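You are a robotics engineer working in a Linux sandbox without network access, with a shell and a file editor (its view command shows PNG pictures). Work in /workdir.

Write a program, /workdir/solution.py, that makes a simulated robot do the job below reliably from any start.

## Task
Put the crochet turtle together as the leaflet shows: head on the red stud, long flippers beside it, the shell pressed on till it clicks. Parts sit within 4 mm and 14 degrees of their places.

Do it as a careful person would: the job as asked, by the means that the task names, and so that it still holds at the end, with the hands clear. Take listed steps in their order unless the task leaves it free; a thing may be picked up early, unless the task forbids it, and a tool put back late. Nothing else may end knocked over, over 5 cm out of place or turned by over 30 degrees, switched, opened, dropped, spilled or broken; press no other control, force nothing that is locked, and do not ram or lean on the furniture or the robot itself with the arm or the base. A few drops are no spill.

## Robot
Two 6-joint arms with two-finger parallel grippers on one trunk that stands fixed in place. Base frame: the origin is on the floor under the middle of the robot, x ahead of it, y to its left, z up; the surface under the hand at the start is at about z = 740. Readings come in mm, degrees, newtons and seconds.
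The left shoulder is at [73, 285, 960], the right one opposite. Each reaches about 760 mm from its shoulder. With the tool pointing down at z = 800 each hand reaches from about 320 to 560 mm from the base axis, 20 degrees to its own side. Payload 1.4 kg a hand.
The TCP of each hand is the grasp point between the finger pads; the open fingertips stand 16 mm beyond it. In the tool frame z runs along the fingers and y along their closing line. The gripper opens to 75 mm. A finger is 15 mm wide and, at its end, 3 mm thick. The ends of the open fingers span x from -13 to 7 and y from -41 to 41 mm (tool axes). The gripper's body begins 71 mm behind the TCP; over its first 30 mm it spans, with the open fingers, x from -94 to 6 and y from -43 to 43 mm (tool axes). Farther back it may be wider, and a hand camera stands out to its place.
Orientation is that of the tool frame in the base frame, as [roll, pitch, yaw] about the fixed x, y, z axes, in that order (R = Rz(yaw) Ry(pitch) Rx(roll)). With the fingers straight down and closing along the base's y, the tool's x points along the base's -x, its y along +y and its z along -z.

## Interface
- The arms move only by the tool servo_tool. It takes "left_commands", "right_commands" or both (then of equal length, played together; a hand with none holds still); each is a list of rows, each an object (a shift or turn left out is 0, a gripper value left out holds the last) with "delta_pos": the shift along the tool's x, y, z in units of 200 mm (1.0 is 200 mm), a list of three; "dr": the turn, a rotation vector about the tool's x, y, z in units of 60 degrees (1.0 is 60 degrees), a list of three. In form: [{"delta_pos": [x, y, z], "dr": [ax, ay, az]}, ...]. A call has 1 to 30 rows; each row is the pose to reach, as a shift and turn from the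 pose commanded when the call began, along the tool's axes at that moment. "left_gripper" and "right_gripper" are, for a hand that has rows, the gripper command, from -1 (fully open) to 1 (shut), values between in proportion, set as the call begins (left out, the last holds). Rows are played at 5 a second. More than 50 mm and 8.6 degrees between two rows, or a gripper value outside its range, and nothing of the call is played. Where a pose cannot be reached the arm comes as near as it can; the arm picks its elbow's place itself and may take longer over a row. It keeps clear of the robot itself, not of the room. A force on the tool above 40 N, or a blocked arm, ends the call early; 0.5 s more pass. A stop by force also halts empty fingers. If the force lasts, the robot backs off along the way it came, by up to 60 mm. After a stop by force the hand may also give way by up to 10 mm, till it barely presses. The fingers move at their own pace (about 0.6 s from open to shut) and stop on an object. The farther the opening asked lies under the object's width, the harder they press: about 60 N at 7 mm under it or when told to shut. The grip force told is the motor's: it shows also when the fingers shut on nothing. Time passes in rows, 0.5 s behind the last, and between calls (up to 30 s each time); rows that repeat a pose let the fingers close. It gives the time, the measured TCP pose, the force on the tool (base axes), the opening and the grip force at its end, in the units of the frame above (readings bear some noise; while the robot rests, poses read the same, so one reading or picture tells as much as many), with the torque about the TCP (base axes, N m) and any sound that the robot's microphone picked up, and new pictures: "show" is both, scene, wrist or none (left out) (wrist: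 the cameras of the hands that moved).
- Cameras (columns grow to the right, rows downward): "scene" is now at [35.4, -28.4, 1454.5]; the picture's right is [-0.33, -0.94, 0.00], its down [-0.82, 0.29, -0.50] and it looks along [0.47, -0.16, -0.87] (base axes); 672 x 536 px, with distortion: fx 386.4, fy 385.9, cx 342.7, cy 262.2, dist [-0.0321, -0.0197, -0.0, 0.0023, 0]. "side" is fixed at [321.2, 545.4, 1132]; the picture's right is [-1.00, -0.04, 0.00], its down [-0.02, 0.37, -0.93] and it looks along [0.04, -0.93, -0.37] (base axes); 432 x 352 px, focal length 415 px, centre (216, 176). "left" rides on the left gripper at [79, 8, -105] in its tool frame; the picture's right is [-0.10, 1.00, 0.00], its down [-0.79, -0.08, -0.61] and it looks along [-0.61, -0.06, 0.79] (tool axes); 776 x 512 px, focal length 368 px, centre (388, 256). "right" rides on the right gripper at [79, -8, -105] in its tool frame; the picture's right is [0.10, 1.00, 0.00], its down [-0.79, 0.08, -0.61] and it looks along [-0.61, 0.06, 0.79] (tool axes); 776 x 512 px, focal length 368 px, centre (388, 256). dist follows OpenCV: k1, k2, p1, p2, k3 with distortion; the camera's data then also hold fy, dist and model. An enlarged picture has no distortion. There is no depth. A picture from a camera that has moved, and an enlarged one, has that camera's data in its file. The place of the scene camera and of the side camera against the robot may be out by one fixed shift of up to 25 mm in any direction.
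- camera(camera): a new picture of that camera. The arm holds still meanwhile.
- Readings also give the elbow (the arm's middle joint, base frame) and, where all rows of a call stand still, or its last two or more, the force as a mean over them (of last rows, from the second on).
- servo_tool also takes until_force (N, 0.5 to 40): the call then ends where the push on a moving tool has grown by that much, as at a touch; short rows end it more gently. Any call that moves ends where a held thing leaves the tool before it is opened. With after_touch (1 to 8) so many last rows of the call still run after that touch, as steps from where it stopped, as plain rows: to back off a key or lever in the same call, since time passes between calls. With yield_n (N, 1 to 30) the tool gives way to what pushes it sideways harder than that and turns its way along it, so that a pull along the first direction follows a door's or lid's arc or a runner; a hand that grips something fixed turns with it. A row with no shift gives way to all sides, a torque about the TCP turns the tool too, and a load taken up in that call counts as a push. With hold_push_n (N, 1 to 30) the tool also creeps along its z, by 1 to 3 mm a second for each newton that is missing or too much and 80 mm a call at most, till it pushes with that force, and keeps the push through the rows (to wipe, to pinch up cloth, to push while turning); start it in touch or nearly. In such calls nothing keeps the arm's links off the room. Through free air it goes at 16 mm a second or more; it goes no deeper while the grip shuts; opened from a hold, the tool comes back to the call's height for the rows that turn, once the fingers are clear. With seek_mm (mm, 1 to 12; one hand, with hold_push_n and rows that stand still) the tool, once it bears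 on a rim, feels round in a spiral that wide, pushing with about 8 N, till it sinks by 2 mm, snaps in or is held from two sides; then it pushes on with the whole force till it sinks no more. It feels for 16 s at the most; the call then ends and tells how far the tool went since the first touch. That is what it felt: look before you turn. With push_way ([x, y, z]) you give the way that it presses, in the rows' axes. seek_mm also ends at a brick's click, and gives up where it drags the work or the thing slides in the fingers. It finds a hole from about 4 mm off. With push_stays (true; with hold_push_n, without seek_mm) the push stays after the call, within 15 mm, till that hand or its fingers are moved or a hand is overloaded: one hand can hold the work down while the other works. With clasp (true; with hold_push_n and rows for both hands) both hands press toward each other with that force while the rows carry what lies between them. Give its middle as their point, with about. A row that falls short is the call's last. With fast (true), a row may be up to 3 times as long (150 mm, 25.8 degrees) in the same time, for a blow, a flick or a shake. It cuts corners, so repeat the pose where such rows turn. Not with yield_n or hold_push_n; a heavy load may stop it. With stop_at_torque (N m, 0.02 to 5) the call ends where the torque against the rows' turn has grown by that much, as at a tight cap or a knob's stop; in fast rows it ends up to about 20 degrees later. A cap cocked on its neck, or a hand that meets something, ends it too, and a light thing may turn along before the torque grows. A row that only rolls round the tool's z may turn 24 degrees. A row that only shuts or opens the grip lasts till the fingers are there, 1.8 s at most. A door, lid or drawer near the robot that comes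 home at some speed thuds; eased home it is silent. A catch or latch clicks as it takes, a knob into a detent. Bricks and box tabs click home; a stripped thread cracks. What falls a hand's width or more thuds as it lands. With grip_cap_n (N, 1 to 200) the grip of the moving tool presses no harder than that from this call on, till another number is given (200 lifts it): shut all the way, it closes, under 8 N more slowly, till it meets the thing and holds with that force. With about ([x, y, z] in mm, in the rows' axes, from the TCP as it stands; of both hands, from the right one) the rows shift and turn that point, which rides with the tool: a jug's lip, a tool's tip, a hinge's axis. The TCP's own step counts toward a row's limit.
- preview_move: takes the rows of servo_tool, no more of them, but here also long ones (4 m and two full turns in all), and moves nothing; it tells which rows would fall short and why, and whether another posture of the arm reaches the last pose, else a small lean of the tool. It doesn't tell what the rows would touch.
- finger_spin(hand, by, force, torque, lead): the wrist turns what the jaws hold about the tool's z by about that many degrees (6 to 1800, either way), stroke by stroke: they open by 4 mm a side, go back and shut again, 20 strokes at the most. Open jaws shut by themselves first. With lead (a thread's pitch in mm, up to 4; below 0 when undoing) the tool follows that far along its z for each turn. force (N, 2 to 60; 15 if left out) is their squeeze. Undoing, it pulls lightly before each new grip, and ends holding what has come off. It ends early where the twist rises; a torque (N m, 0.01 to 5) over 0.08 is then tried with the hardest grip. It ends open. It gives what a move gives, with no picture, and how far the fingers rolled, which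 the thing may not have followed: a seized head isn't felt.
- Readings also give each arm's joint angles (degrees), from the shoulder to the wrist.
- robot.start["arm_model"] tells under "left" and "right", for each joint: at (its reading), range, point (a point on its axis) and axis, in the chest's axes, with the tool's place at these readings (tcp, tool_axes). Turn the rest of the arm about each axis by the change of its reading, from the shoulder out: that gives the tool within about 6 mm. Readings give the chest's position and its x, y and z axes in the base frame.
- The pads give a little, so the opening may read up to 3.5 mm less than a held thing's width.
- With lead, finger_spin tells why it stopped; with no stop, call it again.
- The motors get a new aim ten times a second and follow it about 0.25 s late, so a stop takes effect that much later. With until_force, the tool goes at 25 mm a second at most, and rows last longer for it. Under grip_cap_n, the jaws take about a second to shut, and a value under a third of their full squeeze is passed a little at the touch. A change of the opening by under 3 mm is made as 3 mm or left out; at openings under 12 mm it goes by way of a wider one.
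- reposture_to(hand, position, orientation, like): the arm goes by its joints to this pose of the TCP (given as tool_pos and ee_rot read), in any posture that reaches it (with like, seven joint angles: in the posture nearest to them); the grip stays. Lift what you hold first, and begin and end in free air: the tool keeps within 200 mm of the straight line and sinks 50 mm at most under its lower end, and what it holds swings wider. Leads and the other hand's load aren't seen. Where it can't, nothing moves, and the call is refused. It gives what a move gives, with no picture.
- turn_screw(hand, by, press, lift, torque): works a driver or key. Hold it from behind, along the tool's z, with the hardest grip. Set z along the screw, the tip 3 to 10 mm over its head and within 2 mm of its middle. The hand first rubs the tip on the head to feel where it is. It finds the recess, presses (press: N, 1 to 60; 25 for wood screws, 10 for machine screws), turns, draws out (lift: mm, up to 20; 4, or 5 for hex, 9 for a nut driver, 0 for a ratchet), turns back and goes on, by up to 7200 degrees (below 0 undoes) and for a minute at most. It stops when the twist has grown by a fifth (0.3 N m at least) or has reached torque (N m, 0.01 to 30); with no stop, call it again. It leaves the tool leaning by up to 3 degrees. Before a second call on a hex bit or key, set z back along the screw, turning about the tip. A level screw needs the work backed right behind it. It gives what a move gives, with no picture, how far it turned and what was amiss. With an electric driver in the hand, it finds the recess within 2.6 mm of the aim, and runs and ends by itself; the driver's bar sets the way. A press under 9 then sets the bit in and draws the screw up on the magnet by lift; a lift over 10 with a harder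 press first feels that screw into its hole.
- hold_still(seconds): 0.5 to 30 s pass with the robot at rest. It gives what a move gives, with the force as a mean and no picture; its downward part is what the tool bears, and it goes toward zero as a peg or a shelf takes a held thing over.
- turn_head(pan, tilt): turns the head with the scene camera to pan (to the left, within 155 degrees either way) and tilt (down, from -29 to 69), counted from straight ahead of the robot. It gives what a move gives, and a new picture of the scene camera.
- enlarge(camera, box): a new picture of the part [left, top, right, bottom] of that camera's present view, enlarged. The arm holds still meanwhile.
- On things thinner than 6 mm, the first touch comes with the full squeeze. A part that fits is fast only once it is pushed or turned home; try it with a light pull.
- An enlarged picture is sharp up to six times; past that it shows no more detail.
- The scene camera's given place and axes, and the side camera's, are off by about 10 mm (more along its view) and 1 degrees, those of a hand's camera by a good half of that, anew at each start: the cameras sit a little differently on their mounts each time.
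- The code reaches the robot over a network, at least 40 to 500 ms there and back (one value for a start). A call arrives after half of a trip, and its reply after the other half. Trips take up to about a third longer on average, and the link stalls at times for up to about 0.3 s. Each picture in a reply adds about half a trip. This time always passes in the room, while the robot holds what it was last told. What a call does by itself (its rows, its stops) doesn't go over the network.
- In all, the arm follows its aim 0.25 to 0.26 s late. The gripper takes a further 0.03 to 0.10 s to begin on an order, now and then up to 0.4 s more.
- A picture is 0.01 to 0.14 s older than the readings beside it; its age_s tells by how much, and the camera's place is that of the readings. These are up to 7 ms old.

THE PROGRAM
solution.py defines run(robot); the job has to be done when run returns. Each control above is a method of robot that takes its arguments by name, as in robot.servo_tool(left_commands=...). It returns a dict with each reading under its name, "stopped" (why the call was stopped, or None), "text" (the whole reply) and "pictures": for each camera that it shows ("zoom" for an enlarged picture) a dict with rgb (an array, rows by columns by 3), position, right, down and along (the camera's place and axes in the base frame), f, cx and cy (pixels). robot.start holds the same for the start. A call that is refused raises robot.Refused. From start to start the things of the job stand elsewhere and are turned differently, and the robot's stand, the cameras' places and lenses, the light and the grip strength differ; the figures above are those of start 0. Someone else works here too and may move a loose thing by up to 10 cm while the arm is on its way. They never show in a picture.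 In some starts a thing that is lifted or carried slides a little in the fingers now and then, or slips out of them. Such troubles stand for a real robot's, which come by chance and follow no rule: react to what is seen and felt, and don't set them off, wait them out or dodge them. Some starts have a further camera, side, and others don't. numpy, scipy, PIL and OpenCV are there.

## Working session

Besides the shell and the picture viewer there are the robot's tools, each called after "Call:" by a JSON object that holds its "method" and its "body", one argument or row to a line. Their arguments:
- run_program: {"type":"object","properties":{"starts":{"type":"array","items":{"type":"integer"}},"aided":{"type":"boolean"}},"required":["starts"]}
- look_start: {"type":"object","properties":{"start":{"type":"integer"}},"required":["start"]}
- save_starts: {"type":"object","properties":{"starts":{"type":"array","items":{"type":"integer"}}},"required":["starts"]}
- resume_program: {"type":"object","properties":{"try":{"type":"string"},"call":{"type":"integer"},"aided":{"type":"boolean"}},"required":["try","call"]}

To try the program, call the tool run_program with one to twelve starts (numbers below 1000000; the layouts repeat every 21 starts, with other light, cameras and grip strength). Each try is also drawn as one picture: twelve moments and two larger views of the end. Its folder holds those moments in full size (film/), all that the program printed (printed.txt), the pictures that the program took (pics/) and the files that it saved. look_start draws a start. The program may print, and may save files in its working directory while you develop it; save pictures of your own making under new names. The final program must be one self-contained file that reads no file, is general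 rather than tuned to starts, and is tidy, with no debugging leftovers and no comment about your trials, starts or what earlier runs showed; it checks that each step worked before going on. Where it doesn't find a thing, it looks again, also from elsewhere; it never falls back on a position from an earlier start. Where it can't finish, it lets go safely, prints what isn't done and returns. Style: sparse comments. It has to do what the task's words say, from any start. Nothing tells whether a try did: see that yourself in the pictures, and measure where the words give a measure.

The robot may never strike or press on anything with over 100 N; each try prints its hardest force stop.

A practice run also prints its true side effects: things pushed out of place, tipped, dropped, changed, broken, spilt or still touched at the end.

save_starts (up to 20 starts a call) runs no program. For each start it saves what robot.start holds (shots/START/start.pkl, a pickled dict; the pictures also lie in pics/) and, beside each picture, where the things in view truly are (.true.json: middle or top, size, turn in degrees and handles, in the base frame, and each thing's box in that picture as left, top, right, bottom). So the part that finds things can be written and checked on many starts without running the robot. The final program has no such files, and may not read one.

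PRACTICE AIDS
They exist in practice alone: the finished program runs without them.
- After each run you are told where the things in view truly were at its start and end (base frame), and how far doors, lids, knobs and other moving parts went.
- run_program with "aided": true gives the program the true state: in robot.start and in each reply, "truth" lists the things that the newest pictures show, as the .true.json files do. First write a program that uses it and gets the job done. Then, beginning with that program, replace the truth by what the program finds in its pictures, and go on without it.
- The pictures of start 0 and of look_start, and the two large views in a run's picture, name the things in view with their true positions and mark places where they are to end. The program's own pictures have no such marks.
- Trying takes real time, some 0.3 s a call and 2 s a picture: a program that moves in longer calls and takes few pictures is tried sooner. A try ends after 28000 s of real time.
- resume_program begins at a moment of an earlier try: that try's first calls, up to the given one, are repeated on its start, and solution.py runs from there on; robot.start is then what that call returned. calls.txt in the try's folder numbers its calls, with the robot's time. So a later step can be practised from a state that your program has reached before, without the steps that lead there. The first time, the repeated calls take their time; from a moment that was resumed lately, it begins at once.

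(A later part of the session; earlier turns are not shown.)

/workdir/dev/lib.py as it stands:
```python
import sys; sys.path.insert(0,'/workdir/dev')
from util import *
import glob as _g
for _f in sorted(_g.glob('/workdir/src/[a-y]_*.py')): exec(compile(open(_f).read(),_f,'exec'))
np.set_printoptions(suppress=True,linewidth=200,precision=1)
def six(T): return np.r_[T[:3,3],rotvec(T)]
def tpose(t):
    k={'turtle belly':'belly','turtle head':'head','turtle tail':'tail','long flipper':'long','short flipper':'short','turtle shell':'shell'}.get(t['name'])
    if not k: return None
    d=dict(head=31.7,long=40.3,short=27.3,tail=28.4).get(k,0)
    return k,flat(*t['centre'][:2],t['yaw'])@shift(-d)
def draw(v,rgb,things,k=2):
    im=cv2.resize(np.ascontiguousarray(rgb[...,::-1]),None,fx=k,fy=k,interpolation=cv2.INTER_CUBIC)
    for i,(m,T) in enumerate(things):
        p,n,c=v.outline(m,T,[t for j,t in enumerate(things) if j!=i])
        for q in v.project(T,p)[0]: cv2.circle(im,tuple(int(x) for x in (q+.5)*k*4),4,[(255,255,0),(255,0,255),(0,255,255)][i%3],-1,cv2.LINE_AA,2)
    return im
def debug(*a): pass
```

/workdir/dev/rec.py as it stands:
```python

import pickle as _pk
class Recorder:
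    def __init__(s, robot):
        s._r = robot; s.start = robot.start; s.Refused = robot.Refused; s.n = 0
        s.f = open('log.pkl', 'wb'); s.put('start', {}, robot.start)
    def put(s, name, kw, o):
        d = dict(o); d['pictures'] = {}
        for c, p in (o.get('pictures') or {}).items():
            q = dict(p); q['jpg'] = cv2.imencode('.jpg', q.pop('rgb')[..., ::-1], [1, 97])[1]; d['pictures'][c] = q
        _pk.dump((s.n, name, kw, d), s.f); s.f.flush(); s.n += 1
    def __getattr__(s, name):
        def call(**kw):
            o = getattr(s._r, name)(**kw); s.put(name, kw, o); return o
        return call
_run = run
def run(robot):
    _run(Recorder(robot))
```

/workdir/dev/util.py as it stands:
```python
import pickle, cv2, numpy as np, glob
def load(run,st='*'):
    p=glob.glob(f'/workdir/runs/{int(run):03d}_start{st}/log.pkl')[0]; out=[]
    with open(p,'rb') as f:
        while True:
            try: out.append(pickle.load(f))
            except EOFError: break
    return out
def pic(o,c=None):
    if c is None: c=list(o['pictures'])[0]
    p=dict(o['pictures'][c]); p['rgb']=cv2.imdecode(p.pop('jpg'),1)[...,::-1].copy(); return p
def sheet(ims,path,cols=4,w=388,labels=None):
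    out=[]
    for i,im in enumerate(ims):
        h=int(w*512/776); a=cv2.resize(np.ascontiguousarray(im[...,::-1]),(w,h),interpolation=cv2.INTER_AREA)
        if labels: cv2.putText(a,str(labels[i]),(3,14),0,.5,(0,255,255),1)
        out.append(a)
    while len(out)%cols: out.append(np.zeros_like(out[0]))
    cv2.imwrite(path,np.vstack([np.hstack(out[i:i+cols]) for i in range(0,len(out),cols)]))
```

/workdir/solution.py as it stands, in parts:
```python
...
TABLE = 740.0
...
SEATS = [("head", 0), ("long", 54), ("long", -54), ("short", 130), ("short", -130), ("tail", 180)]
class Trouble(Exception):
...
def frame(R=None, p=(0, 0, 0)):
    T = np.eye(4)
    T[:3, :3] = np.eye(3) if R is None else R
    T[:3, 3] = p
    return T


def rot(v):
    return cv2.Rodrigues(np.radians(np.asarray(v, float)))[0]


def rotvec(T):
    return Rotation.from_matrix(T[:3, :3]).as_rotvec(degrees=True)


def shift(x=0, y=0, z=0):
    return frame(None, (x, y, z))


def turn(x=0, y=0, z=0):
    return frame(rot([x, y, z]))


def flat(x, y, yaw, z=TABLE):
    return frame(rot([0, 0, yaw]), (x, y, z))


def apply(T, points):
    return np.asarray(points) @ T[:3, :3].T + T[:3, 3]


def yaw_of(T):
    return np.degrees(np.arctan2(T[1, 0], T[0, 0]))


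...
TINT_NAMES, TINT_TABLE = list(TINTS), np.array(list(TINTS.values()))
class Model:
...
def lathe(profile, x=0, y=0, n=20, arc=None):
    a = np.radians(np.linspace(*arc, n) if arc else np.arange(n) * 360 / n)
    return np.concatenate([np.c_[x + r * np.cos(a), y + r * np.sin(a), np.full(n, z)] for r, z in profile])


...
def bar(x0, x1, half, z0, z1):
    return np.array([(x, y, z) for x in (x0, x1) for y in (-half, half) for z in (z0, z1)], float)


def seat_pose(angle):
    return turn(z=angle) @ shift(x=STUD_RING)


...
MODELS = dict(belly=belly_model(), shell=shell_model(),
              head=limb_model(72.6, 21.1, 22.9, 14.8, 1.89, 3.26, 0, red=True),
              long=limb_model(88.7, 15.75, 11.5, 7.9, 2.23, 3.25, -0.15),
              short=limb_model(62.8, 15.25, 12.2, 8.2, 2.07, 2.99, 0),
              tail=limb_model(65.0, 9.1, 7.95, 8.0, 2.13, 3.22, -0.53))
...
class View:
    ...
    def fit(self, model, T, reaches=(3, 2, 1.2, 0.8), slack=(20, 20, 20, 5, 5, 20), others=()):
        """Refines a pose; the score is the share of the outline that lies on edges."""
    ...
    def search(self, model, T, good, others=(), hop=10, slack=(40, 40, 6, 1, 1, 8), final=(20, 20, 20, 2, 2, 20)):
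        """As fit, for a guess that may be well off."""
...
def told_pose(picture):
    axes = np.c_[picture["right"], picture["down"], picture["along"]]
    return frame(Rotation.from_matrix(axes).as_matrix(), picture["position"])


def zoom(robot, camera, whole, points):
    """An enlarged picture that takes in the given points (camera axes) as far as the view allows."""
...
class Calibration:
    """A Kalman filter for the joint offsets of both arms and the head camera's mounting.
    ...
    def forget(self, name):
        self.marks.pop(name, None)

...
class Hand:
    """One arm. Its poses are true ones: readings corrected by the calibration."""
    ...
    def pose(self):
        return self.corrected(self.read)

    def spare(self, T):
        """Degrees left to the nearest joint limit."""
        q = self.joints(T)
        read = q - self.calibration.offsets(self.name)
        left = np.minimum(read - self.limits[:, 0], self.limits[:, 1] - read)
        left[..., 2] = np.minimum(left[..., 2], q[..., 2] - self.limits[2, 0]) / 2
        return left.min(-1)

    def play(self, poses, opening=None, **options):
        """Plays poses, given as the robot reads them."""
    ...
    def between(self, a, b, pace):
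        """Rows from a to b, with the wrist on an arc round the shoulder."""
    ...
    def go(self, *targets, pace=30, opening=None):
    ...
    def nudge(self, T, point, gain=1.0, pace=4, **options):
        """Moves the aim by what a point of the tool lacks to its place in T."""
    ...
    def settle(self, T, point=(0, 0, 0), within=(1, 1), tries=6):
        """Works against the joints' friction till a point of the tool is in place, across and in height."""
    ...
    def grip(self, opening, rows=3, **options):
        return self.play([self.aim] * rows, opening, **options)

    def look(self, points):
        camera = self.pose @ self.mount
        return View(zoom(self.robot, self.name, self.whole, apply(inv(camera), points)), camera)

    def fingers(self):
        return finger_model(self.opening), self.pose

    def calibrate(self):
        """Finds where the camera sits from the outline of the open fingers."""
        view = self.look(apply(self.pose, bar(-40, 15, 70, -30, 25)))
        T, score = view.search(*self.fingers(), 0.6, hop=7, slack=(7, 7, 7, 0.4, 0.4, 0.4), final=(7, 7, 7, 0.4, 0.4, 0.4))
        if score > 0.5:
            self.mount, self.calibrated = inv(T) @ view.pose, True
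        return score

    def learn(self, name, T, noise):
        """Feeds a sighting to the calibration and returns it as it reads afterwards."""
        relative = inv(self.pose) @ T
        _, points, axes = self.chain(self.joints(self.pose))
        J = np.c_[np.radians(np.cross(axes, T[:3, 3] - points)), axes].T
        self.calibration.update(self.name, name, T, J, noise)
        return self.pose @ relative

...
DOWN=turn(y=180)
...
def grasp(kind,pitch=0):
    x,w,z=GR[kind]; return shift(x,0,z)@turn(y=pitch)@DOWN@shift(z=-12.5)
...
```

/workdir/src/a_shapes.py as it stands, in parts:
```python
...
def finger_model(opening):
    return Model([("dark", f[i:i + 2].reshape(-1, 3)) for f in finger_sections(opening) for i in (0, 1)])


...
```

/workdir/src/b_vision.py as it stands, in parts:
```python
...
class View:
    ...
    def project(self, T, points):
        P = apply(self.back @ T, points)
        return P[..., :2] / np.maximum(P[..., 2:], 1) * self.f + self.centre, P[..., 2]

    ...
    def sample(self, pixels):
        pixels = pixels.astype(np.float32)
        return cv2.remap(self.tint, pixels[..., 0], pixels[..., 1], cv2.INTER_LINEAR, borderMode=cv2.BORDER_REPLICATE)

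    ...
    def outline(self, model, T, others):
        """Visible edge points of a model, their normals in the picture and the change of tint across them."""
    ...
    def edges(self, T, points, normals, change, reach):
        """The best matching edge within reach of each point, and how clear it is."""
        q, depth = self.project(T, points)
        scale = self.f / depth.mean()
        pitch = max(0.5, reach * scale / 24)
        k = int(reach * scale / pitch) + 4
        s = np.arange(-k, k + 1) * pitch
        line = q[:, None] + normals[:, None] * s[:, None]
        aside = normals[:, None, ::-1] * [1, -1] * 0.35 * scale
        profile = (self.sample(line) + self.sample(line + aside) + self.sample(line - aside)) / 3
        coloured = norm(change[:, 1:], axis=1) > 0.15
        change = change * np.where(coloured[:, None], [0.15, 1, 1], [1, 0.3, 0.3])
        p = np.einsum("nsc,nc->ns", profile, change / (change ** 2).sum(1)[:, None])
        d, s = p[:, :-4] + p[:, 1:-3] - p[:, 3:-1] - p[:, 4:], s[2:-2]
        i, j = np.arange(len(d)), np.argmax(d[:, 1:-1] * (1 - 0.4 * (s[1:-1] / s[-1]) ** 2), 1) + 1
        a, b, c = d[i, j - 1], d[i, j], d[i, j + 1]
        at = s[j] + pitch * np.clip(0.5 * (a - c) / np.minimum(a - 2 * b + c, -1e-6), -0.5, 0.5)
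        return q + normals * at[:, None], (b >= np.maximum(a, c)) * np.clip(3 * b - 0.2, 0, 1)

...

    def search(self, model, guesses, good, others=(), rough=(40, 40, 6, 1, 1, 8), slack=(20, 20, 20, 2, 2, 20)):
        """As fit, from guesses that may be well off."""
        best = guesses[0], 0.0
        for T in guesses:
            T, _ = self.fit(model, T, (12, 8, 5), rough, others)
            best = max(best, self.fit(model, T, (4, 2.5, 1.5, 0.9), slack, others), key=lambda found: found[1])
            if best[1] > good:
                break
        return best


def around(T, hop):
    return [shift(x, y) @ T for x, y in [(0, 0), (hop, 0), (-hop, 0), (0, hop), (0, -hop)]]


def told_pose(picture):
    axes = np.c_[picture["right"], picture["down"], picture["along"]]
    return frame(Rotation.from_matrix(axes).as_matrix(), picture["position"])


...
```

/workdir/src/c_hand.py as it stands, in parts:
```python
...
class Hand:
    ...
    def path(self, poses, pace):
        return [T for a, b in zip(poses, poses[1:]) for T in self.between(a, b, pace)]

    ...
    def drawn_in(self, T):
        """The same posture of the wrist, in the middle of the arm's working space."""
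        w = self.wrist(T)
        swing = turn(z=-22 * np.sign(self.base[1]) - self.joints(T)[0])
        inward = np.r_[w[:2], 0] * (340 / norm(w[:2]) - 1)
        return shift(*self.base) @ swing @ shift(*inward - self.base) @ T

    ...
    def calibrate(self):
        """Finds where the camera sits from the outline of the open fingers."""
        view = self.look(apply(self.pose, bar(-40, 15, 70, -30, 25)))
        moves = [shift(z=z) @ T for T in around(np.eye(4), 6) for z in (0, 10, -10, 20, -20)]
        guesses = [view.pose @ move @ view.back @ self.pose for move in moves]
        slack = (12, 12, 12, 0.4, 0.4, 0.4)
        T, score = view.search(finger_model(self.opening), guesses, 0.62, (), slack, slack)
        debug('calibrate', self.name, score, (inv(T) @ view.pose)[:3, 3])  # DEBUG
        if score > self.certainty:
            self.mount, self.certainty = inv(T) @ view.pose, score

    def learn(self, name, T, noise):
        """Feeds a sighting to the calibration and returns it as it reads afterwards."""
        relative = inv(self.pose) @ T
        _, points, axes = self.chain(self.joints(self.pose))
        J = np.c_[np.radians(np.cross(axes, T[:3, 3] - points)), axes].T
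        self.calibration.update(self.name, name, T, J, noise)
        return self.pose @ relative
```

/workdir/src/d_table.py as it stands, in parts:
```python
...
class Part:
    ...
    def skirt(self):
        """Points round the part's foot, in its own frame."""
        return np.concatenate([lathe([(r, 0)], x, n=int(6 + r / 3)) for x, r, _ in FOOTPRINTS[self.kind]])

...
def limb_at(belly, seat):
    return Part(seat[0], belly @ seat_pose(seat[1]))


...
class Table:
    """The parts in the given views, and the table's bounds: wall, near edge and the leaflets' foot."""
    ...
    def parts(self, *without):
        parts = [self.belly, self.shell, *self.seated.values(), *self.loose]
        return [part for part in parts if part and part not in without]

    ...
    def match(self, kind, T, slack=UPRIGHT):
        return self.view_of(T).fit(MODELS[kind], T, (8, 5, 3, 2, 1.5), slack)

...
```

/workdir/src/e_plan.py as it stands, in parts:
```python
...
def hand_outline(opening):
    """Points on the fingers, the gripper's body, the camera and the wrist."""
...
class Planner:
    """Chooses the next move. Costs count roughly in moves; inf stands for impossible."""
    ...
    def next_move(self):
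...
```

```bash
cd /workdir; cat > src/f_job.py <<'EOF'


# The job

EYELET = np.array([0, 0, 14.0])
HOVER = 16
# How far one sighting can be trusted: x, y, z, tilt about x and y, yaw.
NOISE = dict(belly=(1, 1, 1, 0.4, 0.4, 0.5), shell=(1, 1, 1, 1.5, 1.5, 500))


def region(kind, T, margin):
    points = np.concatenate(MODELS[kind].corners)
    low, high = points.min(0), points.max(0)
    return apply(T, bar(low[0] - margin, high[0] + margin, high[1] + margin, 0, high[2]))


def upright(T, point):
    """The level pose that keeps a point of T in its place."""
    return frame(rot([0, 0, yaw_of(T)]), apply(T, point)) @ shift(*-np.asarray(point))


class Job:
    def __init__(self, robot):
        self.robot, self.calibration = robot, Calibration()
        self.hands = [Hand(robot, name, self.calibration) for name in ("left", "right")]
        self.table = self.anchor = self.belly = None
        self.pan = self.whole = None
        self.filled, self.failures = [], Counter()

    # Looking

    def scene_views(self, pan):
        if pan != self.pan:
            self.pan, self.whole = pan, self.robot.turn_head(pan=pan, tilt=60)["pictures"]["scene"]
        back, fix = inv(told_pose(self.whole)), np.eye(4) if self.anchor is None else self.anchor
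        tiles = [apply(back @ shift(y=y), bar(200, 680, 270, TABLE, TABLE)) for y in (-370, 150)]
        pictures = [zoom(self.robot, "scene", self.whole, tile) for tile in tiles]
        return [View(picture, fix @ told_pose(picture)) for picture in pictures]

    def survey(self):
        self.table = Table(self.scene_views(-10), self.filled)
        debug('survey', [(p.kind, p.pose[:2, 3].round().tolist(), round(yaw_of(p.pose))) for p in self.table.parts(*self.table.seated.values())], list(self.table.seated))  # DEBUG

    def anchor_scene(self):
        """Finds how far the head camera is off, from the belly as a hand sees it."""
        belly = self.table.belly
        hand = min(self.hands, key=lambda hand: norm(hand.base - belly.pose[:3, 3]))
        way = (belly.pose[:3, 3] - hand.base)[:2]
        spot = hand.base[:2] + way * np.clip(norm(way) - 60, 220, 420) / norm(way)
        self.travel(hand, flat(*spot, np.degrees(np.arctan2(way[1], way[0])), 870) @ DOWN)
        self.sight(hand, belly, 22)
        self.park(hand)
        self.survey()
        if self.table.belly:
            seen, _ = self.table.match("belly", self.table.belly.pose, (20, 20, 30, 1, 1, 20))
            if norm((belly.pose - seen)[:3, 3]) < 50:
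                self.anchor = shift(*(belly.pose - seen)[:3, 3])
                debug('anchor', self.anchor[:3, 3])  # DEBUG

    def sight(self, hand, part, hop=0):
        """Updates a part's pose from the hand's camera; with a hop it may be that far off."""
        view = hand.look(region(part.kind, part.pose, 10 + 1.5 * hop))
        others = [hand.fingers()]
        if part is self.table.belly:
            others += [(limb.model, limb_at(part.pose, seat).pose) for seat, limb in self.table.seated.items()]
        if hop:
            T, score = view.search(part.model, around(part.pose, hop), 0.55, others)
        else:
            T, score = view.fit(part.model, part.pose, (4, 2.5, 1.5, 0.9), (20, 20, 20, 2, 2, 20), others)
        debug(' sight', hand.name, part.kind, round(score, 2), six(inv(part.pose) @ T), 'z %.1f' % (T[2, 3] - TABLE))  # DEBUG
        if score < 0.35:
            raise Trouble(f"the {part.kind} isn't where it was seen")
        if part.kind == "shell":
            T = T @ turn(z=yaw_of(part.pose) - yaw_of(T))
        part.pose = hand.learn(part.kind, T, NOISE.get(part.kind, (1, 1, 2, 2, 2, 1)))

    def check_load(self, hand):
        """Looks how the load lies in the fingers."""
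        load, T = hand.load, hand.pose @ hand.held
        view = hand.look(region(load.kind, T, 12))
        T, score = view.fit(load.model, T, (5, 3, 2, 1.2, 0.8), (20, 20, 20, 8, 8, 20), [hand.fingers()])
        debug(' load', round(score, 2), six(inv(hand.pose @ hand.held) @ T), hand.opening)  # DEBUG
        if score < 0.3:
            raise Trouble(f"the {load.kind} isn't in the fingers")
        hand.held = inv(hand.pose) @ T

    # Moving

    def travel(self, hand, goal, opening=None):
        """Goes to a pose by the lowest way that keeps clear of everything."""
        points = hand_outline(opening or hand.opening)
        if hand.load:
            points = np.r_[points, apply(hand.held, hand.load.skirt())]
        obstacles = self.table.parts(hand.load)

        def raised(T, height):
            return T @ shift(z=max(0, TABLE + height - apply(T, points)[:, 2].min()) / T[2, 2])

        routes = []
        for height, detour in product((25, 40, 55, 78, 110), (False, True)):
            a, b = raised(hand.pose, height), raised(goal, height)
            route = [a, hand.drawn_in(a), hand.drawn_in(b), b] if detour else [a, b]
            rows = np.array(hand.path(route, 15))
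            swept = apply(rows, points)
            room = self.table.room(swept)
            clear = min(gap(swept, obstacles).min() - 14, room.min() - min(8, room[0] - 2, room[-1] - 2),
                        5 * hand.spare(rows).min())
            routes.append((min(clear, 0), route))
            if clear >= 0:
                break
        clear, route = max(routes, key=lambda route: route[0])
        debug(' travel', hand.name, len(routes), round(clear, 1), round(hand.spare(goal)))  # DEBUG
        if norm((route[0] - hand.pose)[:3, 3]) > 5:
            hand.go(route[0], pace=12)
        hand.go(*route[1:], goal, pace=22 if hand.load else 32, opening=opening)

    def park(self, hand):
        if norm((hand.read - hand.rest)[:3, 3]) > 40:
            if self.table:
                self.travel(hand, hand.rest, opening=75)
            else:
                hand.go(hand.rest, opening=75)

    def fetch(self, hand, part, grasp):
        def target(back=0):
            return upright(part.pose, grasp.pose[:3, 3]) @ grasp.pose @ shift(z=-back)

        self.calibration.forget(part.kind)
        self.travel(hand, target(STAND_OFF))
        self.sight(hand, part, 12)
        hand.nudge(target(30), pace=10, opening=grasp.opening)
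        self.sight(hand, part)
        hand.settle(target(28), within=(2, 5), tries=2)
        hand.nudge(target(3), pace=6)
        hand.settle(target(), within=(1.2, 1), tries=4)
        debug(' at grasp', six(inv(target()) @ hand.pose), hand.force)  # DEBUG
        if norm((target() - hand.pose)[:3, 3]) > 5:
            raise Trouble(f"the fingers didn't get round the {part.kind}")
        hand.grip(0, 7, grip_cap_n=200 if part.kind in ("belly", "shell") else 30)
        debug(' gripped', hand.opening, six(inv(target()) @ hand.pose))  # DEBUG
        if not -7 < hand.opening - grasp.width < 5:
            raise Trouble(f"the grip on the {part.kind} failed")
        self.calibration.forget(part.kind)
        hand.load, hand.held, hand.origin = part, inv(hand.pose) @ part.pose, part.pose
        hand.nudge(hand.pose @ shift(z=-25), pace=7)
        self.check_load(hand)

    def let_go(self, hand):
        """Opens the fingers and backs away from what they held."""
        if hand.load:
            hand.load.pose = hand.pose @ hand.held
            hand.grip(GRIPS[hand.load.kind][1] + 15, 3, grip_cap_n=200)
        hand.load = None
        hand.nudge(hand.pose @ shift(z=-45), pace=9)

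    def set_down(self, hand, goal):
        def target(height=0):
            return shift(z=height) @ goal @ inv(hand.held)

        self.travel(hand, target(22))
        self.check_load(hand)
        hand.nudge(target(3), pace=6)
        hand.settle(target(-1), within=(3, 1.5), tries=2)
        debug(' set down', six(inv(goal) @ hand.pose @ hand.held), hand.force)  # DEBUG
        if (hand.pose - target())[2, 3] > 7:
            raise Trouble(f"the {hand.load.kind} didn't get down to the table")
        self.let_go(hand)

    # Fitting

    def see_fit(self, hand, seat, wide=False):
        """Looks at belly and limb in one picture; returns where the eyelet is, seen from its seat."""
        belly, limb, S = self.table.belly, hand.load, seat_pose(seat[1])
        T = hand.pose @ hand.held
        view = hand.look(np.r_[apply(belly.pose @ S, bar(-60, 25, 62 + 15 * wide, 5, 20)), region(limb.kind, T, 4)])
        others = [hand.fingers()] + [(other.model, limb_at(belly.pose, at).pose) for at, other in self.table.seated.items()]
        T, held_score = view.fit(limb.model, T, (4, 2.5, 1.5, 0.8), (3, 3, 3, 4, 4, 4), others + [(belly.model, belly.pose)])
        others.append((limb.model, T))
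        if wide:
            B, score = view.search(belly.model, around(belly.pose, 12), 0.55, others)
        else:
            B, score = view.fit(belly.model, belly.pose, (2.5, 1.5, 0.8), others=others)
        debug('  see %.2f %.2f' % (score, held_score), 'eye', six(inv(B @ S @ shift(z=14)) @ T @ shift(z=14)), 'slid', six(inv(hand.pose @ hand.held @ shift(z=14)) @ T @ shift(z=14)), 'belly', six(inv(belly.pose) @ B)[:3])  # DEBUG
        if score < 0.35 or held_score < 0.25:
            raise Trouble(f"the belly and the {limb.kind} weren't seen together")
        hand.held = inv(hand.pose) @ T
        belly.pose = hand.learn("belly", B, NOISE["belly"]) if wide else B
        return apply(inv(B @ S) @ T, EYELET) - EYELET

    def fit_limb(self, hand, seat):
        belly, offset = self.table.belly, np.zeros(2)

        def target(height):
            return belly.pose @ seat_pose(seat[1]) @ shift(*offset, height) @ inv(hand.held)

        def eyelet():
            return apply(hand.held, EYELET)

        self.travel(hand, target(34))
        self.see_fit(hand, seat, wide=True)
        for _ in range(5):
            hand.nudge(target(HOVER + 2), eyelet(), pace=6)
            for _ in range(4):
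                hand.settle(target(HOVER), eyelet(), (0.5, 2), 6)
                if norm(self.see_fit(hand, seat)[:2] - offset) < 0.7:
                    break
            hand.nudge(target(1), eyelet(), pace=3)
            miss = self.see_fit(hand, seat)
            if miss[2] < 6.5 and norm(miss[:2]) < 3:
                break
            offset = np.clip(0.5 * (offset - miss[:2]), -1.5, 1.5)
            debug(' MISSED', miss, offset)  # DEBUG
        else:
            raise Trouble(f"the {seat[0]} didn't go onto its stud")
        hand.nudge(shift(z=-max(miss[2], 0) - 0.5) @ hand.pose, pace=3)
        limb = hand.load
        self.let_go(hand)
        self.table.seated[seat] = limb
        self.table.loose.remove(limb)
        if seat not in self.inspect(hand, [seat]):
            raise Trouble(f"the {seat[0]} doesn't sit in its place")
        self.filled = list(self.table.seated)

    def inspect(self, hand, seats):
        """Measures limbs against the belly; returns the poses of those that sit, in the belly's frame."""
        belly, found = self.table.belly, {}
        limbs = {seat: limb_at(belly.pose, seat) for seat in self.table.seated}
        view = hand.look(np.concatenate([region("belly", belly.pose, 10)] +
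                                        [region(seat[0], limbs[seat].pose, 8) for seat in seats]))
        others = [hand.fingers()] + [(limb.model, limb.pose) for limb in limbs.values()]
        B, score = view.search(belly.model, around(belly.pose, 10), 0.55, others)
        if score < 0.35:
            raise Trouble("the belly isn't where it was seen")
        for seat in seats:
            place = limb_at(B, seat)
            T, limb_score = view.fit(place.model, place.pose, (6, 4, 2.5, 1.5, 0.9), (3, 3, 3, 3, 3, 8),
                                     [hand.fingers(), (belly.model, B)])
            off = inv(place.pose) @ T
            debug(' inspect', seat, '%.2f %.2f' % (score, limb_score), six(shift(z=-14) @ off @ shift(z=14)))  # DEBUG
            if limb_score > 0.3 and norm(apply(off, EYELET) - EYELET) < 5 and norm(rotvec(off)) < 12:
                found[seat] = inv(B) @ T
        belly.pose = self.belly = hand.learn("belly", B, NOISE["belly"])
        return found

    def fit_shell(self, move):
        hand, belly = move.hand, self.table.belly

        def place(height):
            return flat(*belly.pose[:2, 3], yaw_of(move.goal), belly.pose[2, 3] + height)

        self.travel(hand, place(60) @ move.grasp.pose)
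        self.sight(hand, belly, 12)
        hand.nudge(place(42) @ move.grasp.pose, pace=8)
        limbs = self.inspect(hand, SEATS)
        marks = Model([(TINT_NAMES[tint], apply(T, corners)) for (kind, _), T in limbs.items()
                       for tint, corners in zip(MODELS[kind].tints, MODELS[kind].corners)])
        self.fetch(hand, move.part, move.grasp)
        self.travel(hand, place(58) @ inv(hand.held))
        for _ in range(4):
            hand.nudge(place(46) @ inv(hand.held), pace=6)
            for _ in range(4):
                hand.settle(place(43) @ inv(hand.held), hand.held[:3, 3], (0.6, 2))
                T = hand.pose @ hand.held
                view = hand.look(apply(belly.pose, lathe([(125, 0)])))
                T, held_score = view.fit(move.part.model, T, slack=(5, 5, 5, 4, 4, 1), others=[hand.fingers()])
                B, score = view.fit(marks, belly.pose, (6, 4, 2.5, 1.5, 0.9), (10, 10, 1, 0.3, 0.3, 3),
                                    [hand.fingers(), (move.part.model, T)])
                debug('  shell %.2f %.2f' % (held_score, score), 'slid', six(inv(hand.pose @ hand.held) @ T), 'belly', six(inv(belly.pose) @ B), 'rel', six(inv(B) @ T))  # DEBUG
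                if score < 0.3 or held_score < 0.3:
                    raise Trouble("the shell and the limbs weren't seen together")
                hand.held, belly.pose = inv(hand.pose) @ T, B
                if norm((inv(B) @ T)[:2, 3]) < 0.9:
                    break
            if self.press(hand, place):
                break
        else:
            raise Trouble("the shell didn't click")
        self.let_go(hand)
        view = hand.look(apply(belly.pose, lathe([(125, 0)])))
        T, shell_score = view.fit(move.part.model, move.part.pose, (6, 4, 2.5, 1.5, 0.9), others=[hand.fingers()])
        B, score = view.fit(marks, belly.pose, (6, 4, 2.5, 1.5, 0.9), others=[hand.fingers(), (move.part.model, T)])
        debug(' closed %.2f %.2f' % (shell_score, score), six(inv(B) @ T))  # DEBUG

    def press(self, hand, place):
        """Presses straight down till the shell clicks, then takes the push off again."""
        hand.nudge(place(34) @ inv(hand.held), hand.held[:3, 3], pace=3)
        lead, touch, clicked = hand.aim @ inv(hand.read), hand.read[2, 3], False
        for _ in range(18):
            deeper = shift(z=-8) @ hand.aim
            try:
                hand.play(hand.between(hand.aim, deeper, 4) + [deeper])
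            except Trouble:
                clicked = bool(hand.heard)
                break
            finally:
                debug('  press', six(inv(place(0)) @ hand.pose @ hand.held), hand.force, hand.heard)  # DEBUG
            clicked = bool(hand.heard)
            if clicked or hand.force[2] > 33:
                break
        hand.play(hand.path([hand.aim, hand.read], 15) + [hand.read])
        return clicked

    # The whole

    def recover(self, hand):
        """Puts a load back where it came from, or else lets it go, and parks the hand."""
        if hand.load and hand.opening > GRIPS[hand.load.kind][1] - 8:
            try:
                self.set_down(hand, hand.origin)
            except Trouble:
                self.let_go(hand)
        elif hand.pose[2, 3] < TABLE + 100:
            hand.grip(max(hand.opening, 45), 2, grip_cap_n=200)
            hand.load = None
        self.park(hand)

    def step(self):
        """Makes one move; returns whether the turtle is finished."""
        self.survey()
        if not self.table.belly:
            raise Trouble("the belly wasn't found")
        if self.anchor is None:
            return self.anchor_scene()
        move = Planner(self.table, self.hands, self.failures).next_move()
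        debug('MOVE', move.hand.name, move.grasp.key, move.goal[:2, 3], round(yaw_of(move.goal)), move.seat)  # DEBUG
        self.failures[move.hand.name, move.grasp.key] += 1
        if move.seat == "shell":
            self.fit_shell(move)
        else:
            self.fetch(move.hand, move.part, move.grasp)
            if move.seat:
                self.fit_limb(move.hand, move.seat)
            else:
                self.set_down(move.hand, move.goal)
        self.failures[move.hand.name, move.grasp.key] -= 1
        self.park(move.hand)
        return move.seat == "shell"

    def work(self):
        for hand in self.hands:
            self.park(hand)
        for hand in self.hands:
            hand.calibrate()
        troubles = 0
        for _ in range(45):
            try:
                if self.step():
                    return print("The turtle is finished.")
            except (Trouble, self.robot.Refused) as trouble:
                print("Trouble:", trouble)
                troubles += 1
                for hand in self.hands:
                    self.recover(hand)
                if troubles > 5:
                    break
        print("Not done:", [seat[0] for seat in SEATS if seat not in self.filled] + ["shell"])


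def run(robot):
    Job(robot).work()
EOF
cat > dev/dbg.py <<'EOF'

np.set_printoptions(suppress=True, linewidth=200, precision=1)
_N = [None]
def six(T): return np.r_[T[:3, 3], rotvec(T)]
def debug(*a): print('[%d]' % (_N[0].n - 1), *a, flush=True)
EOF
sed -i 's/    _run(Recorder(robot))/    _N[0] = Recorder(robot); _run(_N[0])/' dev/rec.py
cat > build.sh <<'EOF'
#!/bin/sh
cd /workdir
if [ "$1" = final ]; then cat src/[a-y]_*.py | grep -v '# DEBUG' > solution.py; else cat src/[a-y]_*.py dev/dbg.py dev/rec.py > solution.py; fi
python -m py_compile solution.py && wc -l solution.py; rm -rf __pycache__
EOF
chmod +x build.sh; ./build.sh
```

```text
1229 solution.py
```

Call:
{"method": "run_program", "body": {
  "starts": [33]
}}

```text
start 33: the program ran to its end; ended at 72 s after 35 calls; force stops 0; side effects: none; picture: runs/011_start33/film.png
truly, at the start (base frame, mm): turtle belly middle [412.0, -49.0, 757.0], turned -71.0 degrees; turtle head middle [249.0, -235.0, 758.0], turned 37.0 degrees; turtle tail middle [463.0, 189.0, 748.0], turned -8.0 degrees; long flipper middle [379.0, 231.0, 749.0], turned -83.0 degrees; short flipper middle [492.0, 95.0, 750.0], turned 142.0 degrees; long flipper middle [351.0, -262.0, 749.0], turned -73.0 degrees; short flipper middle [275.0, 66.0, 750.0], turned 172.0 degrees; turtle shell middle [481.0, -290.0, 770.0], turned 106.0 degrees; leaflet middle [689.0, -80.0, 873.0], turned -90.0 degrees; skein middle [365.0, 565.0, 753.0], turned -60.0 degrees; skein middle [445.0, 565.0, 753.0], turned -20.0 degrees; leaflet middle [689.0, 380.0, 873.0], turned -90.0 degrees; skein middle [525.0, 565.0, 753.0], turned 20.0 degrees
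truly, at the end (base frame, mm): turtle belly middle [412.0, -49.0, 757.0], turned -71.0 degrees; turtle head middle [249.0, -235.0, 758.0], turned 37.0 degrees; turtle tail middle [463.0, 189.0, 748.0], turned -8.0 degrees; long flipper middle [379.0, 231.0, 749.0], turned -83.0 degrees; short flipper middle [492.0, 95.0, 750.0], turned 142.0 degrees; long flipper middle [351.0, -262.0, 749.0], turned -73.0 degrees; short flipper middle [275.0, 66.0, 750.0], turned 172.0 degrees; turtle shell middle [481.0, -290.0, 770.0], turned 106.0 degrees
40), ('long', [343.0, 266.0], -83), ('short', [271.0, 59.0], 173), ('long', [308.0, -230.0], -72), ('tail', [403.0, 188.0], -11)] []
[7]  travel right 1 0 30
[9]  sight right belly 0.11 [ 8.5 15.6  7.8 -0.2 -0.8 -2.3] z 8.0
Trouble: the belly isn't where it was seen
[9]  travel right 1 0 32
[12] survey [('belly', [381.0, -55.0], -71), ('shell', [449.0, -296.0], 0), ('short', [480.0, 73.0], 141), ('head', [191.0, -262.0], 37), ('short', [270.0, 59.0], 173), ('long', [343.0, 265.0], -83), ('long', [308.0, -230.0], -75), ('tail', [404.0, 188.0], -9)] []
[12]  travel right 1 0 30
[14]  sight right belly 0.11 [ 7.9 16.5  7.2 -0.2 -0.5 -1.4] z 7.5
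Trouble: the belly isn't where it was seen
[14]  travel right 1 0 32
[17] survey [('belly', [381.0, -55.0], -71), ('shell', [448.0, -296.0], 0), ('short', [480.0, 73.0], 142), ('head', [192.0, -262.0], 40), ('long', [343.0, 266.0], -83), ('short', [270.0, 59.0], 173), ('long', [308.0, -230.0], -75), ('tail', [404.0, 188.0], -11)] []
[17]  travel right 1 0 30
[19]  sight right belly 0.12 [ 8.9 16.3  6.7 -0.2 -0.4  0.1] z 7.0
Trouble: the belly isn't where it was seen
[19]  travel right 1 0 32
[22] survey [('belly', [381.0, -55.0], -71), ('shell', [448.0, -296.0], 0), ('short', [480.0, 73.0], 141), ('head', [192.0, -262.0], 39), ('short', [270.0, 59.0], 173), ('long', [343.0, 265.0], -83), ('long', [308.0, -230.0], -75), ('tail', [404.0, 188.0], -10)] []
[22]  travel right 1 0 30
[24]  sight right belly 0.11 [ 7.9 17.6  5.7  0.   0.3 -0.7] z 6.0
Trouble: the belly isn't where it was seen
[24]  travel right 1 0 32
[27] survey [('belly', [381.0, -55.0], -71), ('shell', [448.0, -296.0], 0), ('short', [480.0, 73.0], 142), ('head', [192.0, -262.0], 40), ('short', [270.0, 59.0], 173), ('long', [343.0, 266.0], -83), ('long', [308.0, -230.0], -75), ('tail', [404.0, 188.0], -9)] []
[27]  travel right 1 0 30
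[29]  sight right belly 0.13 [ 8.4 16.5  7.7 -0.1 -0.7 -1.4] z 7.9
Trouble: the belly isn't where it was seen
[29]  travel right 1 0 32
[32] survey [('belly', [381.0, -55.0], -71), ('shell', [448.0, -297.0], 0), ('short', [480.0, 73.0], 141), ('head', [191.0, -263.0], 40), ('short', [270.0, 59.0], 173), ('long', [343.0, 266.0], -83), ('long', [307.0, -230.0], -72), ('tail', [404.0, 188.0], -10)] []
[32]  travel right 1 0 30
[34]  sight right belly 0.12 [ 8.1 16.2  6.9 -0.3 -0.2 -1.1] z 7.2
Trouble: the belly isn't where it was seen
[34]  travel right 1 0 32
Not done: ['head', 'long', 'long', 'short', 'short', 'tail', 'shell']
```

```bash
cd /workdir; export OMP_NUM_THREADS=1 OPENBLAS_NUM_THREADS=1; head -8 runs/011_start33/printed.txt; cat > dev/replay.py <<'EOF'
"""Replays a logged try through the present source, as long as the calls stay of the same kind."""
exec(open('/workdir/dev/lib.py').read())
class Done(BaseException): pass
class Replay:
    class Refused(Exception): pass
    def __init__(s,run,st='*',until=10**9):
        s.L=load(run,st); s.n=1; s.until=until; s.start=s.out(0)
    def out(s,n):
        o=dict(s.L[n][3]); o['pictures']={c:pic(o,c) for c in o['pictures']}; return o
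    def __getattr__(s,name):
        def call(**kw):
            if s.n>=len(s.L) or s.n>s.until or s.L[s.n][1]!=name: raise Done((s.n,name))
            s.n+=1; return s.out(s.n-1)
        return call
EOF
cat > /tmp/a.py <<'EOF'
exec(open('/workdir/dev/replay.py').read())
rb=Replay(11,33,9); job=Job(rb)
os=View.search
def s2(self,model,guesses,good,others=(),*a):
    global G; G=self,model,guesses,others; return os(self,model,guesses,good,others,*a)
View.search=s2
try: job.work()
except Done as e: print(e)
v,m,gs,o=G; rgb=rb.out(9)['pictures']['zoom']['rgb']
for g in gs:
    T,s=v.fit(m,g,(12,8,5),(40,40,6,1,1,8),o); T2,s2=v.fit(m,T,(4,2.5,1.5,.9),(20,20,20,2,2,20),o); print(g[:3,3],T[:3,3],s,T2[:3,3],s2)
cv2.imwrite('v/s.png',draw(v,rgb,[(m,gs[0]),(m,flat(412,-49,-71))],1))
EOF
python /tmp/a.py
```

```text
[3] calibrate left 0.6965400644719613 [  80.     9.5 -102.4]
[4] calibrate right 0.7291568130131977 [  82.1   -7.  -102.2]
[7] survey [('belly', [381.0, -55.0], -71), ('shell', [449.0, -296.0], 0), ('short', [480.0, 73.0], 141), ('head', [192.0, -262.0], 40), ('long', [343.0, 266.0], -83), ('short', [271.0, 59.0], 173), ('long', [308.0, -230.0], -72), ('tail', [403.0, 188.0], -11)] []
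[7]  travel right 1 0 30
[9]  sight right belly 0.11 [ 8.5 15.6  7.8 -0.2 -0.8 -2.3] z 8.0
Trouble: the belly isn't where it was seen
[9]  travel right 1 0 32
[12] survey [('belly', [381.0, -55.0], -71), ('shell', [449.0, -296.0], 0), ('short', [480.0, 73.0], 141), ('head', [191.0, -262.0], 37), ('short', [270.0, 59.0], 173), ('long', [343.0, 265.0], -83), ('long', [308.0, -230.0], -75), ('tail', [404.0, 188.0], -9)] []
Trouble: the belly isn't where it was seen
(10, 'servo_tool')
[381.  -54.8 740.2] [386.2 -53.8 741.3] 0.02771359287148684 [387.1 -53.4 741.5] 0.0333890759546765
[403.  -54.8 740.2] [400.4 -56.6 745.6] 0.11518137695560295 [399.1 -57.5 747.8] 0.12696369180401937
[359.  -54.8 740.2] [358.5 -57.5 740.1] 0.022188073083717376 [359.1 -56.7 738.9] 0.026994790712785415
[381.  -32.8 740.2] [382.1 -36.9 742.1] 0.04024901140860504 [382.2 -36.4 741.5] 0.035785175243256924
[381.  -76.8 740.2] [382.  -74.9 741.5] 0.02300035373124809 [381.1 -74.5 742.6] 0.033033500590236985
```

View /workdir/v/s.png

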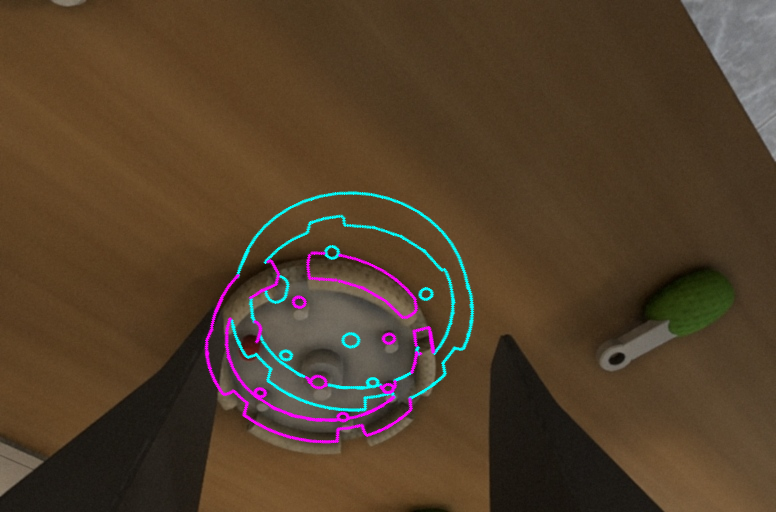

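```bash
cd /workdir; export OMP_NUM_THREADS=1 OPENBLAS_NUM_THREADS=1; python - <<'EOF'
s=open('src/b_vision.py').read()
a=s.index('    def search(self'); b=s.index('def told_pose')
s=s[:a]+'''    def scan(self, model, T, span, others):
        """The three likeliest poses within a span of T, sliding and turning a little on the table."""
        points, normals, change = (a[::3] for a in self.outline(model, T, others))
        if len(points) < 15:
            return [T]
        middle, steps = points.mean(0), np.arange(-span, span + 1, 2.5)
        poses = np.array([T @ shift(*middle) @ turn(z=yaw) @ shift(*-middle) for yaw in (-6, 0, 6)])
        poses = (np.array([shift(x, y) for x, y in product(steps, steps)])[:, None] @ poses).reshape(-1, 4, 4)
        q, depth = self.project(poses, points)
        aside = normals * 2 * self.f / depth.mean()
        match = ((self.sample(q - aside) - self.sample(q + aside)) * edge_filter(change)).sum(-1)
        score, best = np.clip(match, -0.3, 0.6).mean(1), []
        for _ in range(3):
            best.append(poses[score.argmax()])
            score[norm((poses - best[-1])[:, :2, 3], axis=1) < 8] = -1
        return best

    def search(self, model, T, span, others=(), slack=(20, 20, 20, 2, 2, 20)):
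        """As fit, for a part that may be a span away."""
        best = T, 0.0
        for T in self.scan(model, T, span, others):
            T, _ = self.fit(model, T, (6, 4), (20, 20, 8, 1, 1, 10), others)
            best = max(best, self.fit(model, T, (4, 2.5, 1.5, 0.9), slack, others), key=lambda found: found[1])
            if best[1] > 0.55:
                break
        return best


def edge_filter(change):
    """Weights that turn an expected change of tint into 1, going by colour where there is any."""
    coloured = norm(change[:, 1:], axis=1) > 0.15
    change = change * np.where(coloured[:, None], [0.15, 1, 1], [1, 0.3, 0.3])
    return change / (change ** 2).sum(1)[:, None]


'''+s[b:]
s=s.replace('''        coloured = norm(change[:, 1:], axis=1) > 0.15
        change = change * np.where(coloured[:, None], [0.15, 1, 1], [1, 0.3, 0.3])
        p = np.einsum("nsc,nc->ns", profile, change / (change ** 2).sum(1)[:, None])
''','''        p = np.einsum("nsc,nc->ns", profile, edge_filter(change))
''')
open('src/b_vision.py','w').write(s)
s=open('src/c_hand.py').read()
a=s.index('        moves = [shift(z=z)'); b=s.index('    def learn(self')
s=s[:a]+'''        model, slack = finger_model(self.opening), (12, 12, 12, 0.4, 0.4, 0.4)
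        for (x, y), z in product([(0, 0), (6, 0), (-6, 0), (0, 6), (0, -6)], (0, 10, -10, 20, -20)):
            T, _ = view.fit(model, view.pose @ shift(x, y, z) @ view.back @ pose, (12, 8, 5), slack)
            T, score = view.fit(model, T, (4, 2.5, 1.5, 0.9), slack)
            if score > self.certainty:
                self.mount, self.certainty = inv(T) @ view.pose, score
            if score > 0.62:
                break
        debug('calibrate', self.name, self.certainty, self.mount[:3, 3])  # DEBUG

'''+s[b:]
s=s.replace('''        view = self.look(apply(self.pose, bar(-40, 15, 70, -30, 25)))
''','''        pose = self.pose
        view = self.look(apply(pose, bar(-40, 15, 70, -30, 25)))
''')
open('src/c_hand.py','w').write(s)
s=open('src/f_job.py').read()
s=s.replace('self.sight(hand, belly, 22)','self.sight(hand, belly, 55)')
s=s.replace('''    def sight(self, hand, part, hop=0):
        """Updates a part's pose from the hand's camera; with a hop it may be that far off."""
        view = hand.look(region(part.kind, part.pose, 10 + 1.5 * hop))''','''    def sight(self, hand, part, span=0):
        """Updates a part's pose from the hand's camera; it may be a span away."""
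        view = hand.look(region(part.kind, part.pose, 10 + 0.8 * span))''')
s=s.replace('''        if hop:
            T, score = view.search(part.model, around(part.pose, hop), 0.55, others)''','''        if span:
            T, score = view.search(part.model, part.pose, span, others)''')
s=s.replace('self.sight(hand, part, 12)','self.sight(hand, part, 25)').replace('self.sight(hand, belly, 12)','self.sight(hand, belly, 25)')
s=s.replace('view.search(belly.model, around(belly.pose, 12), 0.55, others)','view.search(belly.model, belly.pose, 25, others)')
s=s.replace('view.search(belly.model, around(belly.pose, 10), 0.55, others)','view.search(belly.model, belly.pose, 10, others)')
open('src/f_job.py','w').write(s)
EOF
cat > /tmp/a.py <<'EOF'
exec(open('/workdir/dev/replay.py').read())
import time
debug=print
rb=Replay(11,33,9); job=Job(rb); t=time.time()
try: job.work()
except Done as e: print(e,time.time()-t)
EOF
python /tmp/a.py && ./build.sh
```

```text
calibrate left 0.6888671762945882 [  80.     9.5 -102.3]
calibrate right 0.7337819976587555 [  82.1   -6.9 -102.3]
survey [('belly', [381.0, -55.0], -71), ('shell', [448.0, -296.0], 0), ('short', [269.0, 59.0], 173), ('head', [191.0, -262.0], 41), ('short', [479.0, 74.0], 142), ('long', [343.0, 266.0], -84), ('long', [308.0, -229.0], -75), ('tail', [403.0, 188.0], -12)] []
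 travel right 1 0 30
 sight right belly 0.63 [ 2.3 34.1  6.5  1.3 -1.1  1.4] z 6.7
 travel right 1 0 32
(10, 'servo_tool') 1.784893274307251
1250 solution.py
```

Call:
{"method": "run_program", "body": {
  "starts": [33]
}}

```text
start 33: the program ran to its end; ended at 729 s after 549 calls; force stops 0; side effects: none; picture: runs/012_start33/film.png
truly, at the start (base frame, mm): turtle belly middle [412.0, -49.0, 757.0], turned -71.0 degrees; turtle head middle [249.0, -235.0, 758.0], turned 37.0 degrees; turtle tail middle [463.0, 189.0, 748.0], turned -8.0 degrees; long flipper middle [379.0, 231.0, 749.0], turned -83.0 degrees; short flipper middle [492.0, 95.0, 750.0], turned 142.0 degrees; long flipper middle [351.0, -262.0, 749.0], turned -73.0 degrees; short flipper middle [275.0, 66.0, 750.0], turned 172.0 degrees; turtle shell middle [481.0, -290.0, 770.0], turned 106.0 degrees; leaflet middle [689.0, -80.0, 873.0], turned -90.0 degrees; skein middle [365.0, 565.0, 753.0], turned -60.0 degrees; skein middle [445.0, 565.0, 753.0], turned -20.0 degrees; leaflet middle [689.0, 380.0, 873.0], turned -90.0 degrees; skein middle [525.0, 565.0, 753.0], turned 20.0 degrees
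truly, at the end (base frame, mm): turtle belly middle [383.0, -42.0, 757.0], turned -82.0 degrees; turtle head middle [396.0, -111.0, 759.0], turned -76.0 degrees; turtle tail middle [377.0, 26.0, 748.0], turned 91.0 degrees; long flipper middle [329.0, -100.0, 749.0], turned -130.0 degrees; short flipper middle [430.0, 6.0, 750.0], turned 42.0 degrees; long flipper middle [452.0, -81.0, 749.0], turned -30.0 degrees; short flipper middle [327.0, -5.0, 750.0], turned 146.0 degrees; turtle shell middle [383.0, -42.0, 792.0], turned 147.0 degrees
truly, parts that move: teal kit box right side turns from 90 (shut) to 0 (open) degrees: 0 at the start, 0 to 0 on the way, 0 at the end; teal kit box right front ear turns from 90 (shut) to 0 (open) degrees: -0 at the start, -0 to -0 on the way, -0 at the end
 0.3  0.2  0.1] [3.1, 2.2, 10.0] None
[487]   press [ 1.6 -1.  33.4  0.3  0.2  0.1] [4.5, 3.9, 12.3] None
[488]   press [ 1.7 -0.8 32.8  0.2 -0.2  0.1] [1.2, 1.1, 15.6] None
[489]   press [ 1.7 -0.7 32.4  0.2 -0.2  0.1] [-0.2, -0.2, 16.6] None
[490]   press [ 1.9 -0.4 31.9  0.2 -0.2  0.1] [-0.2, -0.6, 19.8] None
[491]   press [ 2.1 -0.  31.5  0.2 -0.3  0.1] [0.5, 0.1, 23.2] None
[492]   press [ 2.3 -0.2 31.2  0.2 -0.3  0.1] [-1.9, -0.8, 26.2] None
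[493]   press [ 2.   0.2 30.5  0.2 -0.2  0.2] [0.5, -1.3, 28.9] None
[494]   press [ 1.4 -0.2 28.6  0.2  0.   0.1] [-0.8, -0.9, 30.8] None
[495]   press [-1.   0.  25.   0.3  0.5  0.1] [-2.9, -1.4, 33.6] None
[504]   shell 0.61 0.71 slid [ 0.2  0.3 -2.3  0.3 -0.2 -0.1] belly [ 0.6  0.6  0.  -0.  -0.  -0.1] rel [ -1.6   0.3  40.4  -0.1  -0.1 124.2]
[511]   shell 0.58 0.65 slid [ 0.1 -0.  -0.  -0.  -0.1 -0.2] belly [ 0.2 -0.   0.   0.1 -0.   0. ] rel [  0.8  -1.   41.4  -0.4   0.1 123.9]
[516]   shell 0.59 0.70 slid [-0.   0.  -0.   0.   0.1 -0.2] belly [-0.7 -0.5  0.1 -0.1 -0.1  0.1] rel [  0.1   0.3  43.1  -0.3   0.  123.8]
[518]   press [ 2.5 -0.2 34.6  0.4 -0.4 -0.3] [2.3, 1.9, 2.8] None
[519]   press [ 2.5 -0.8 34.2  0.3 -0.5 -0.3] [6.0, 4.7, 7.1] None
[520]   press [ 2.9 -0.3 33.9  0.3 -0.5 -0.3] [4.3, 3.3, 10.1] None
[521]   press [ 2.6 -0.9 33.3  0.3 -0.7 -0.3] [3.1, 2.4, 12.7] None
[522]   press [ 2.6 -0.2 32.9  0.3 -1.  -0.3] [-0.3, 0.4, 14.8] None
[523]   press [ 2.6  0.  32.4  0.3 -1.  -0.3] [2.1, 1.0, 17.0] None
[524]   press [ 2.8  0.1 32.1  0.3 -1.2 -0.3] [1.5, 2.2, 21.3] None
[525]   press [ 2.9  0.8 31.9  0.2 -1.5 -0.2] [2.1, 1.1, 22.2] None
[526]   press [ 3.  -0.2 31.3  0.2 -1.5 -0.3] [-2.1, -2.6, 25.1] None
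[527]   press [ 3.1 -0.3 30.9  0.2 -1.3 -0.3] [-2.5, -1.9, 27.4] None
[528]   press [ 2.2 -0.9 29.6  0.2 -1.1 -0.4] [-2.1, -0.4, 30.7] None
[529]   press [ 0.   0.1 25.2  0.3 -0.5 -0.3] [-2.0, -2.2, 32.7] None
[530]   press [-0.1  0.1 24.6  0.3 -0.4 -0.3] [-3.3, -2.5, 35.2] None
[539]   shell 0.59 0.74 slid [-0.3  0.   0.1  0.   0.3 -0. ] belly [ 0.1 -0.2 -0.3 -0.  -0.   0. ] rel [ -0.1  -0.   43.7  -0.7   0.2 124.2]
[541]   press [ 0.7 -0.6 26.8  0.3  0.3  0.2] [-0.2, 0.0, 0.7] None
[542]   press [ 0.5 -0.7 23.4  0.3  0.4  0.2] [0.1, 0.4, 2.6] None
[543]   press [ 0.7 -0.8 22.9  0.3  0.4  0.2] [2.7, 1.8, 6.3] None
[544]   press [ 0.9 -0.3 21.3  0.3  0.2  0.2] [2.1, 3.0, 8.6] snap
[548]  closed 0.68 0.35 [ -1.8  -6.8  27.5  -1.4  -2.7 123.7]
[548]  travel right 1 0 31
The turtle is finished.
```

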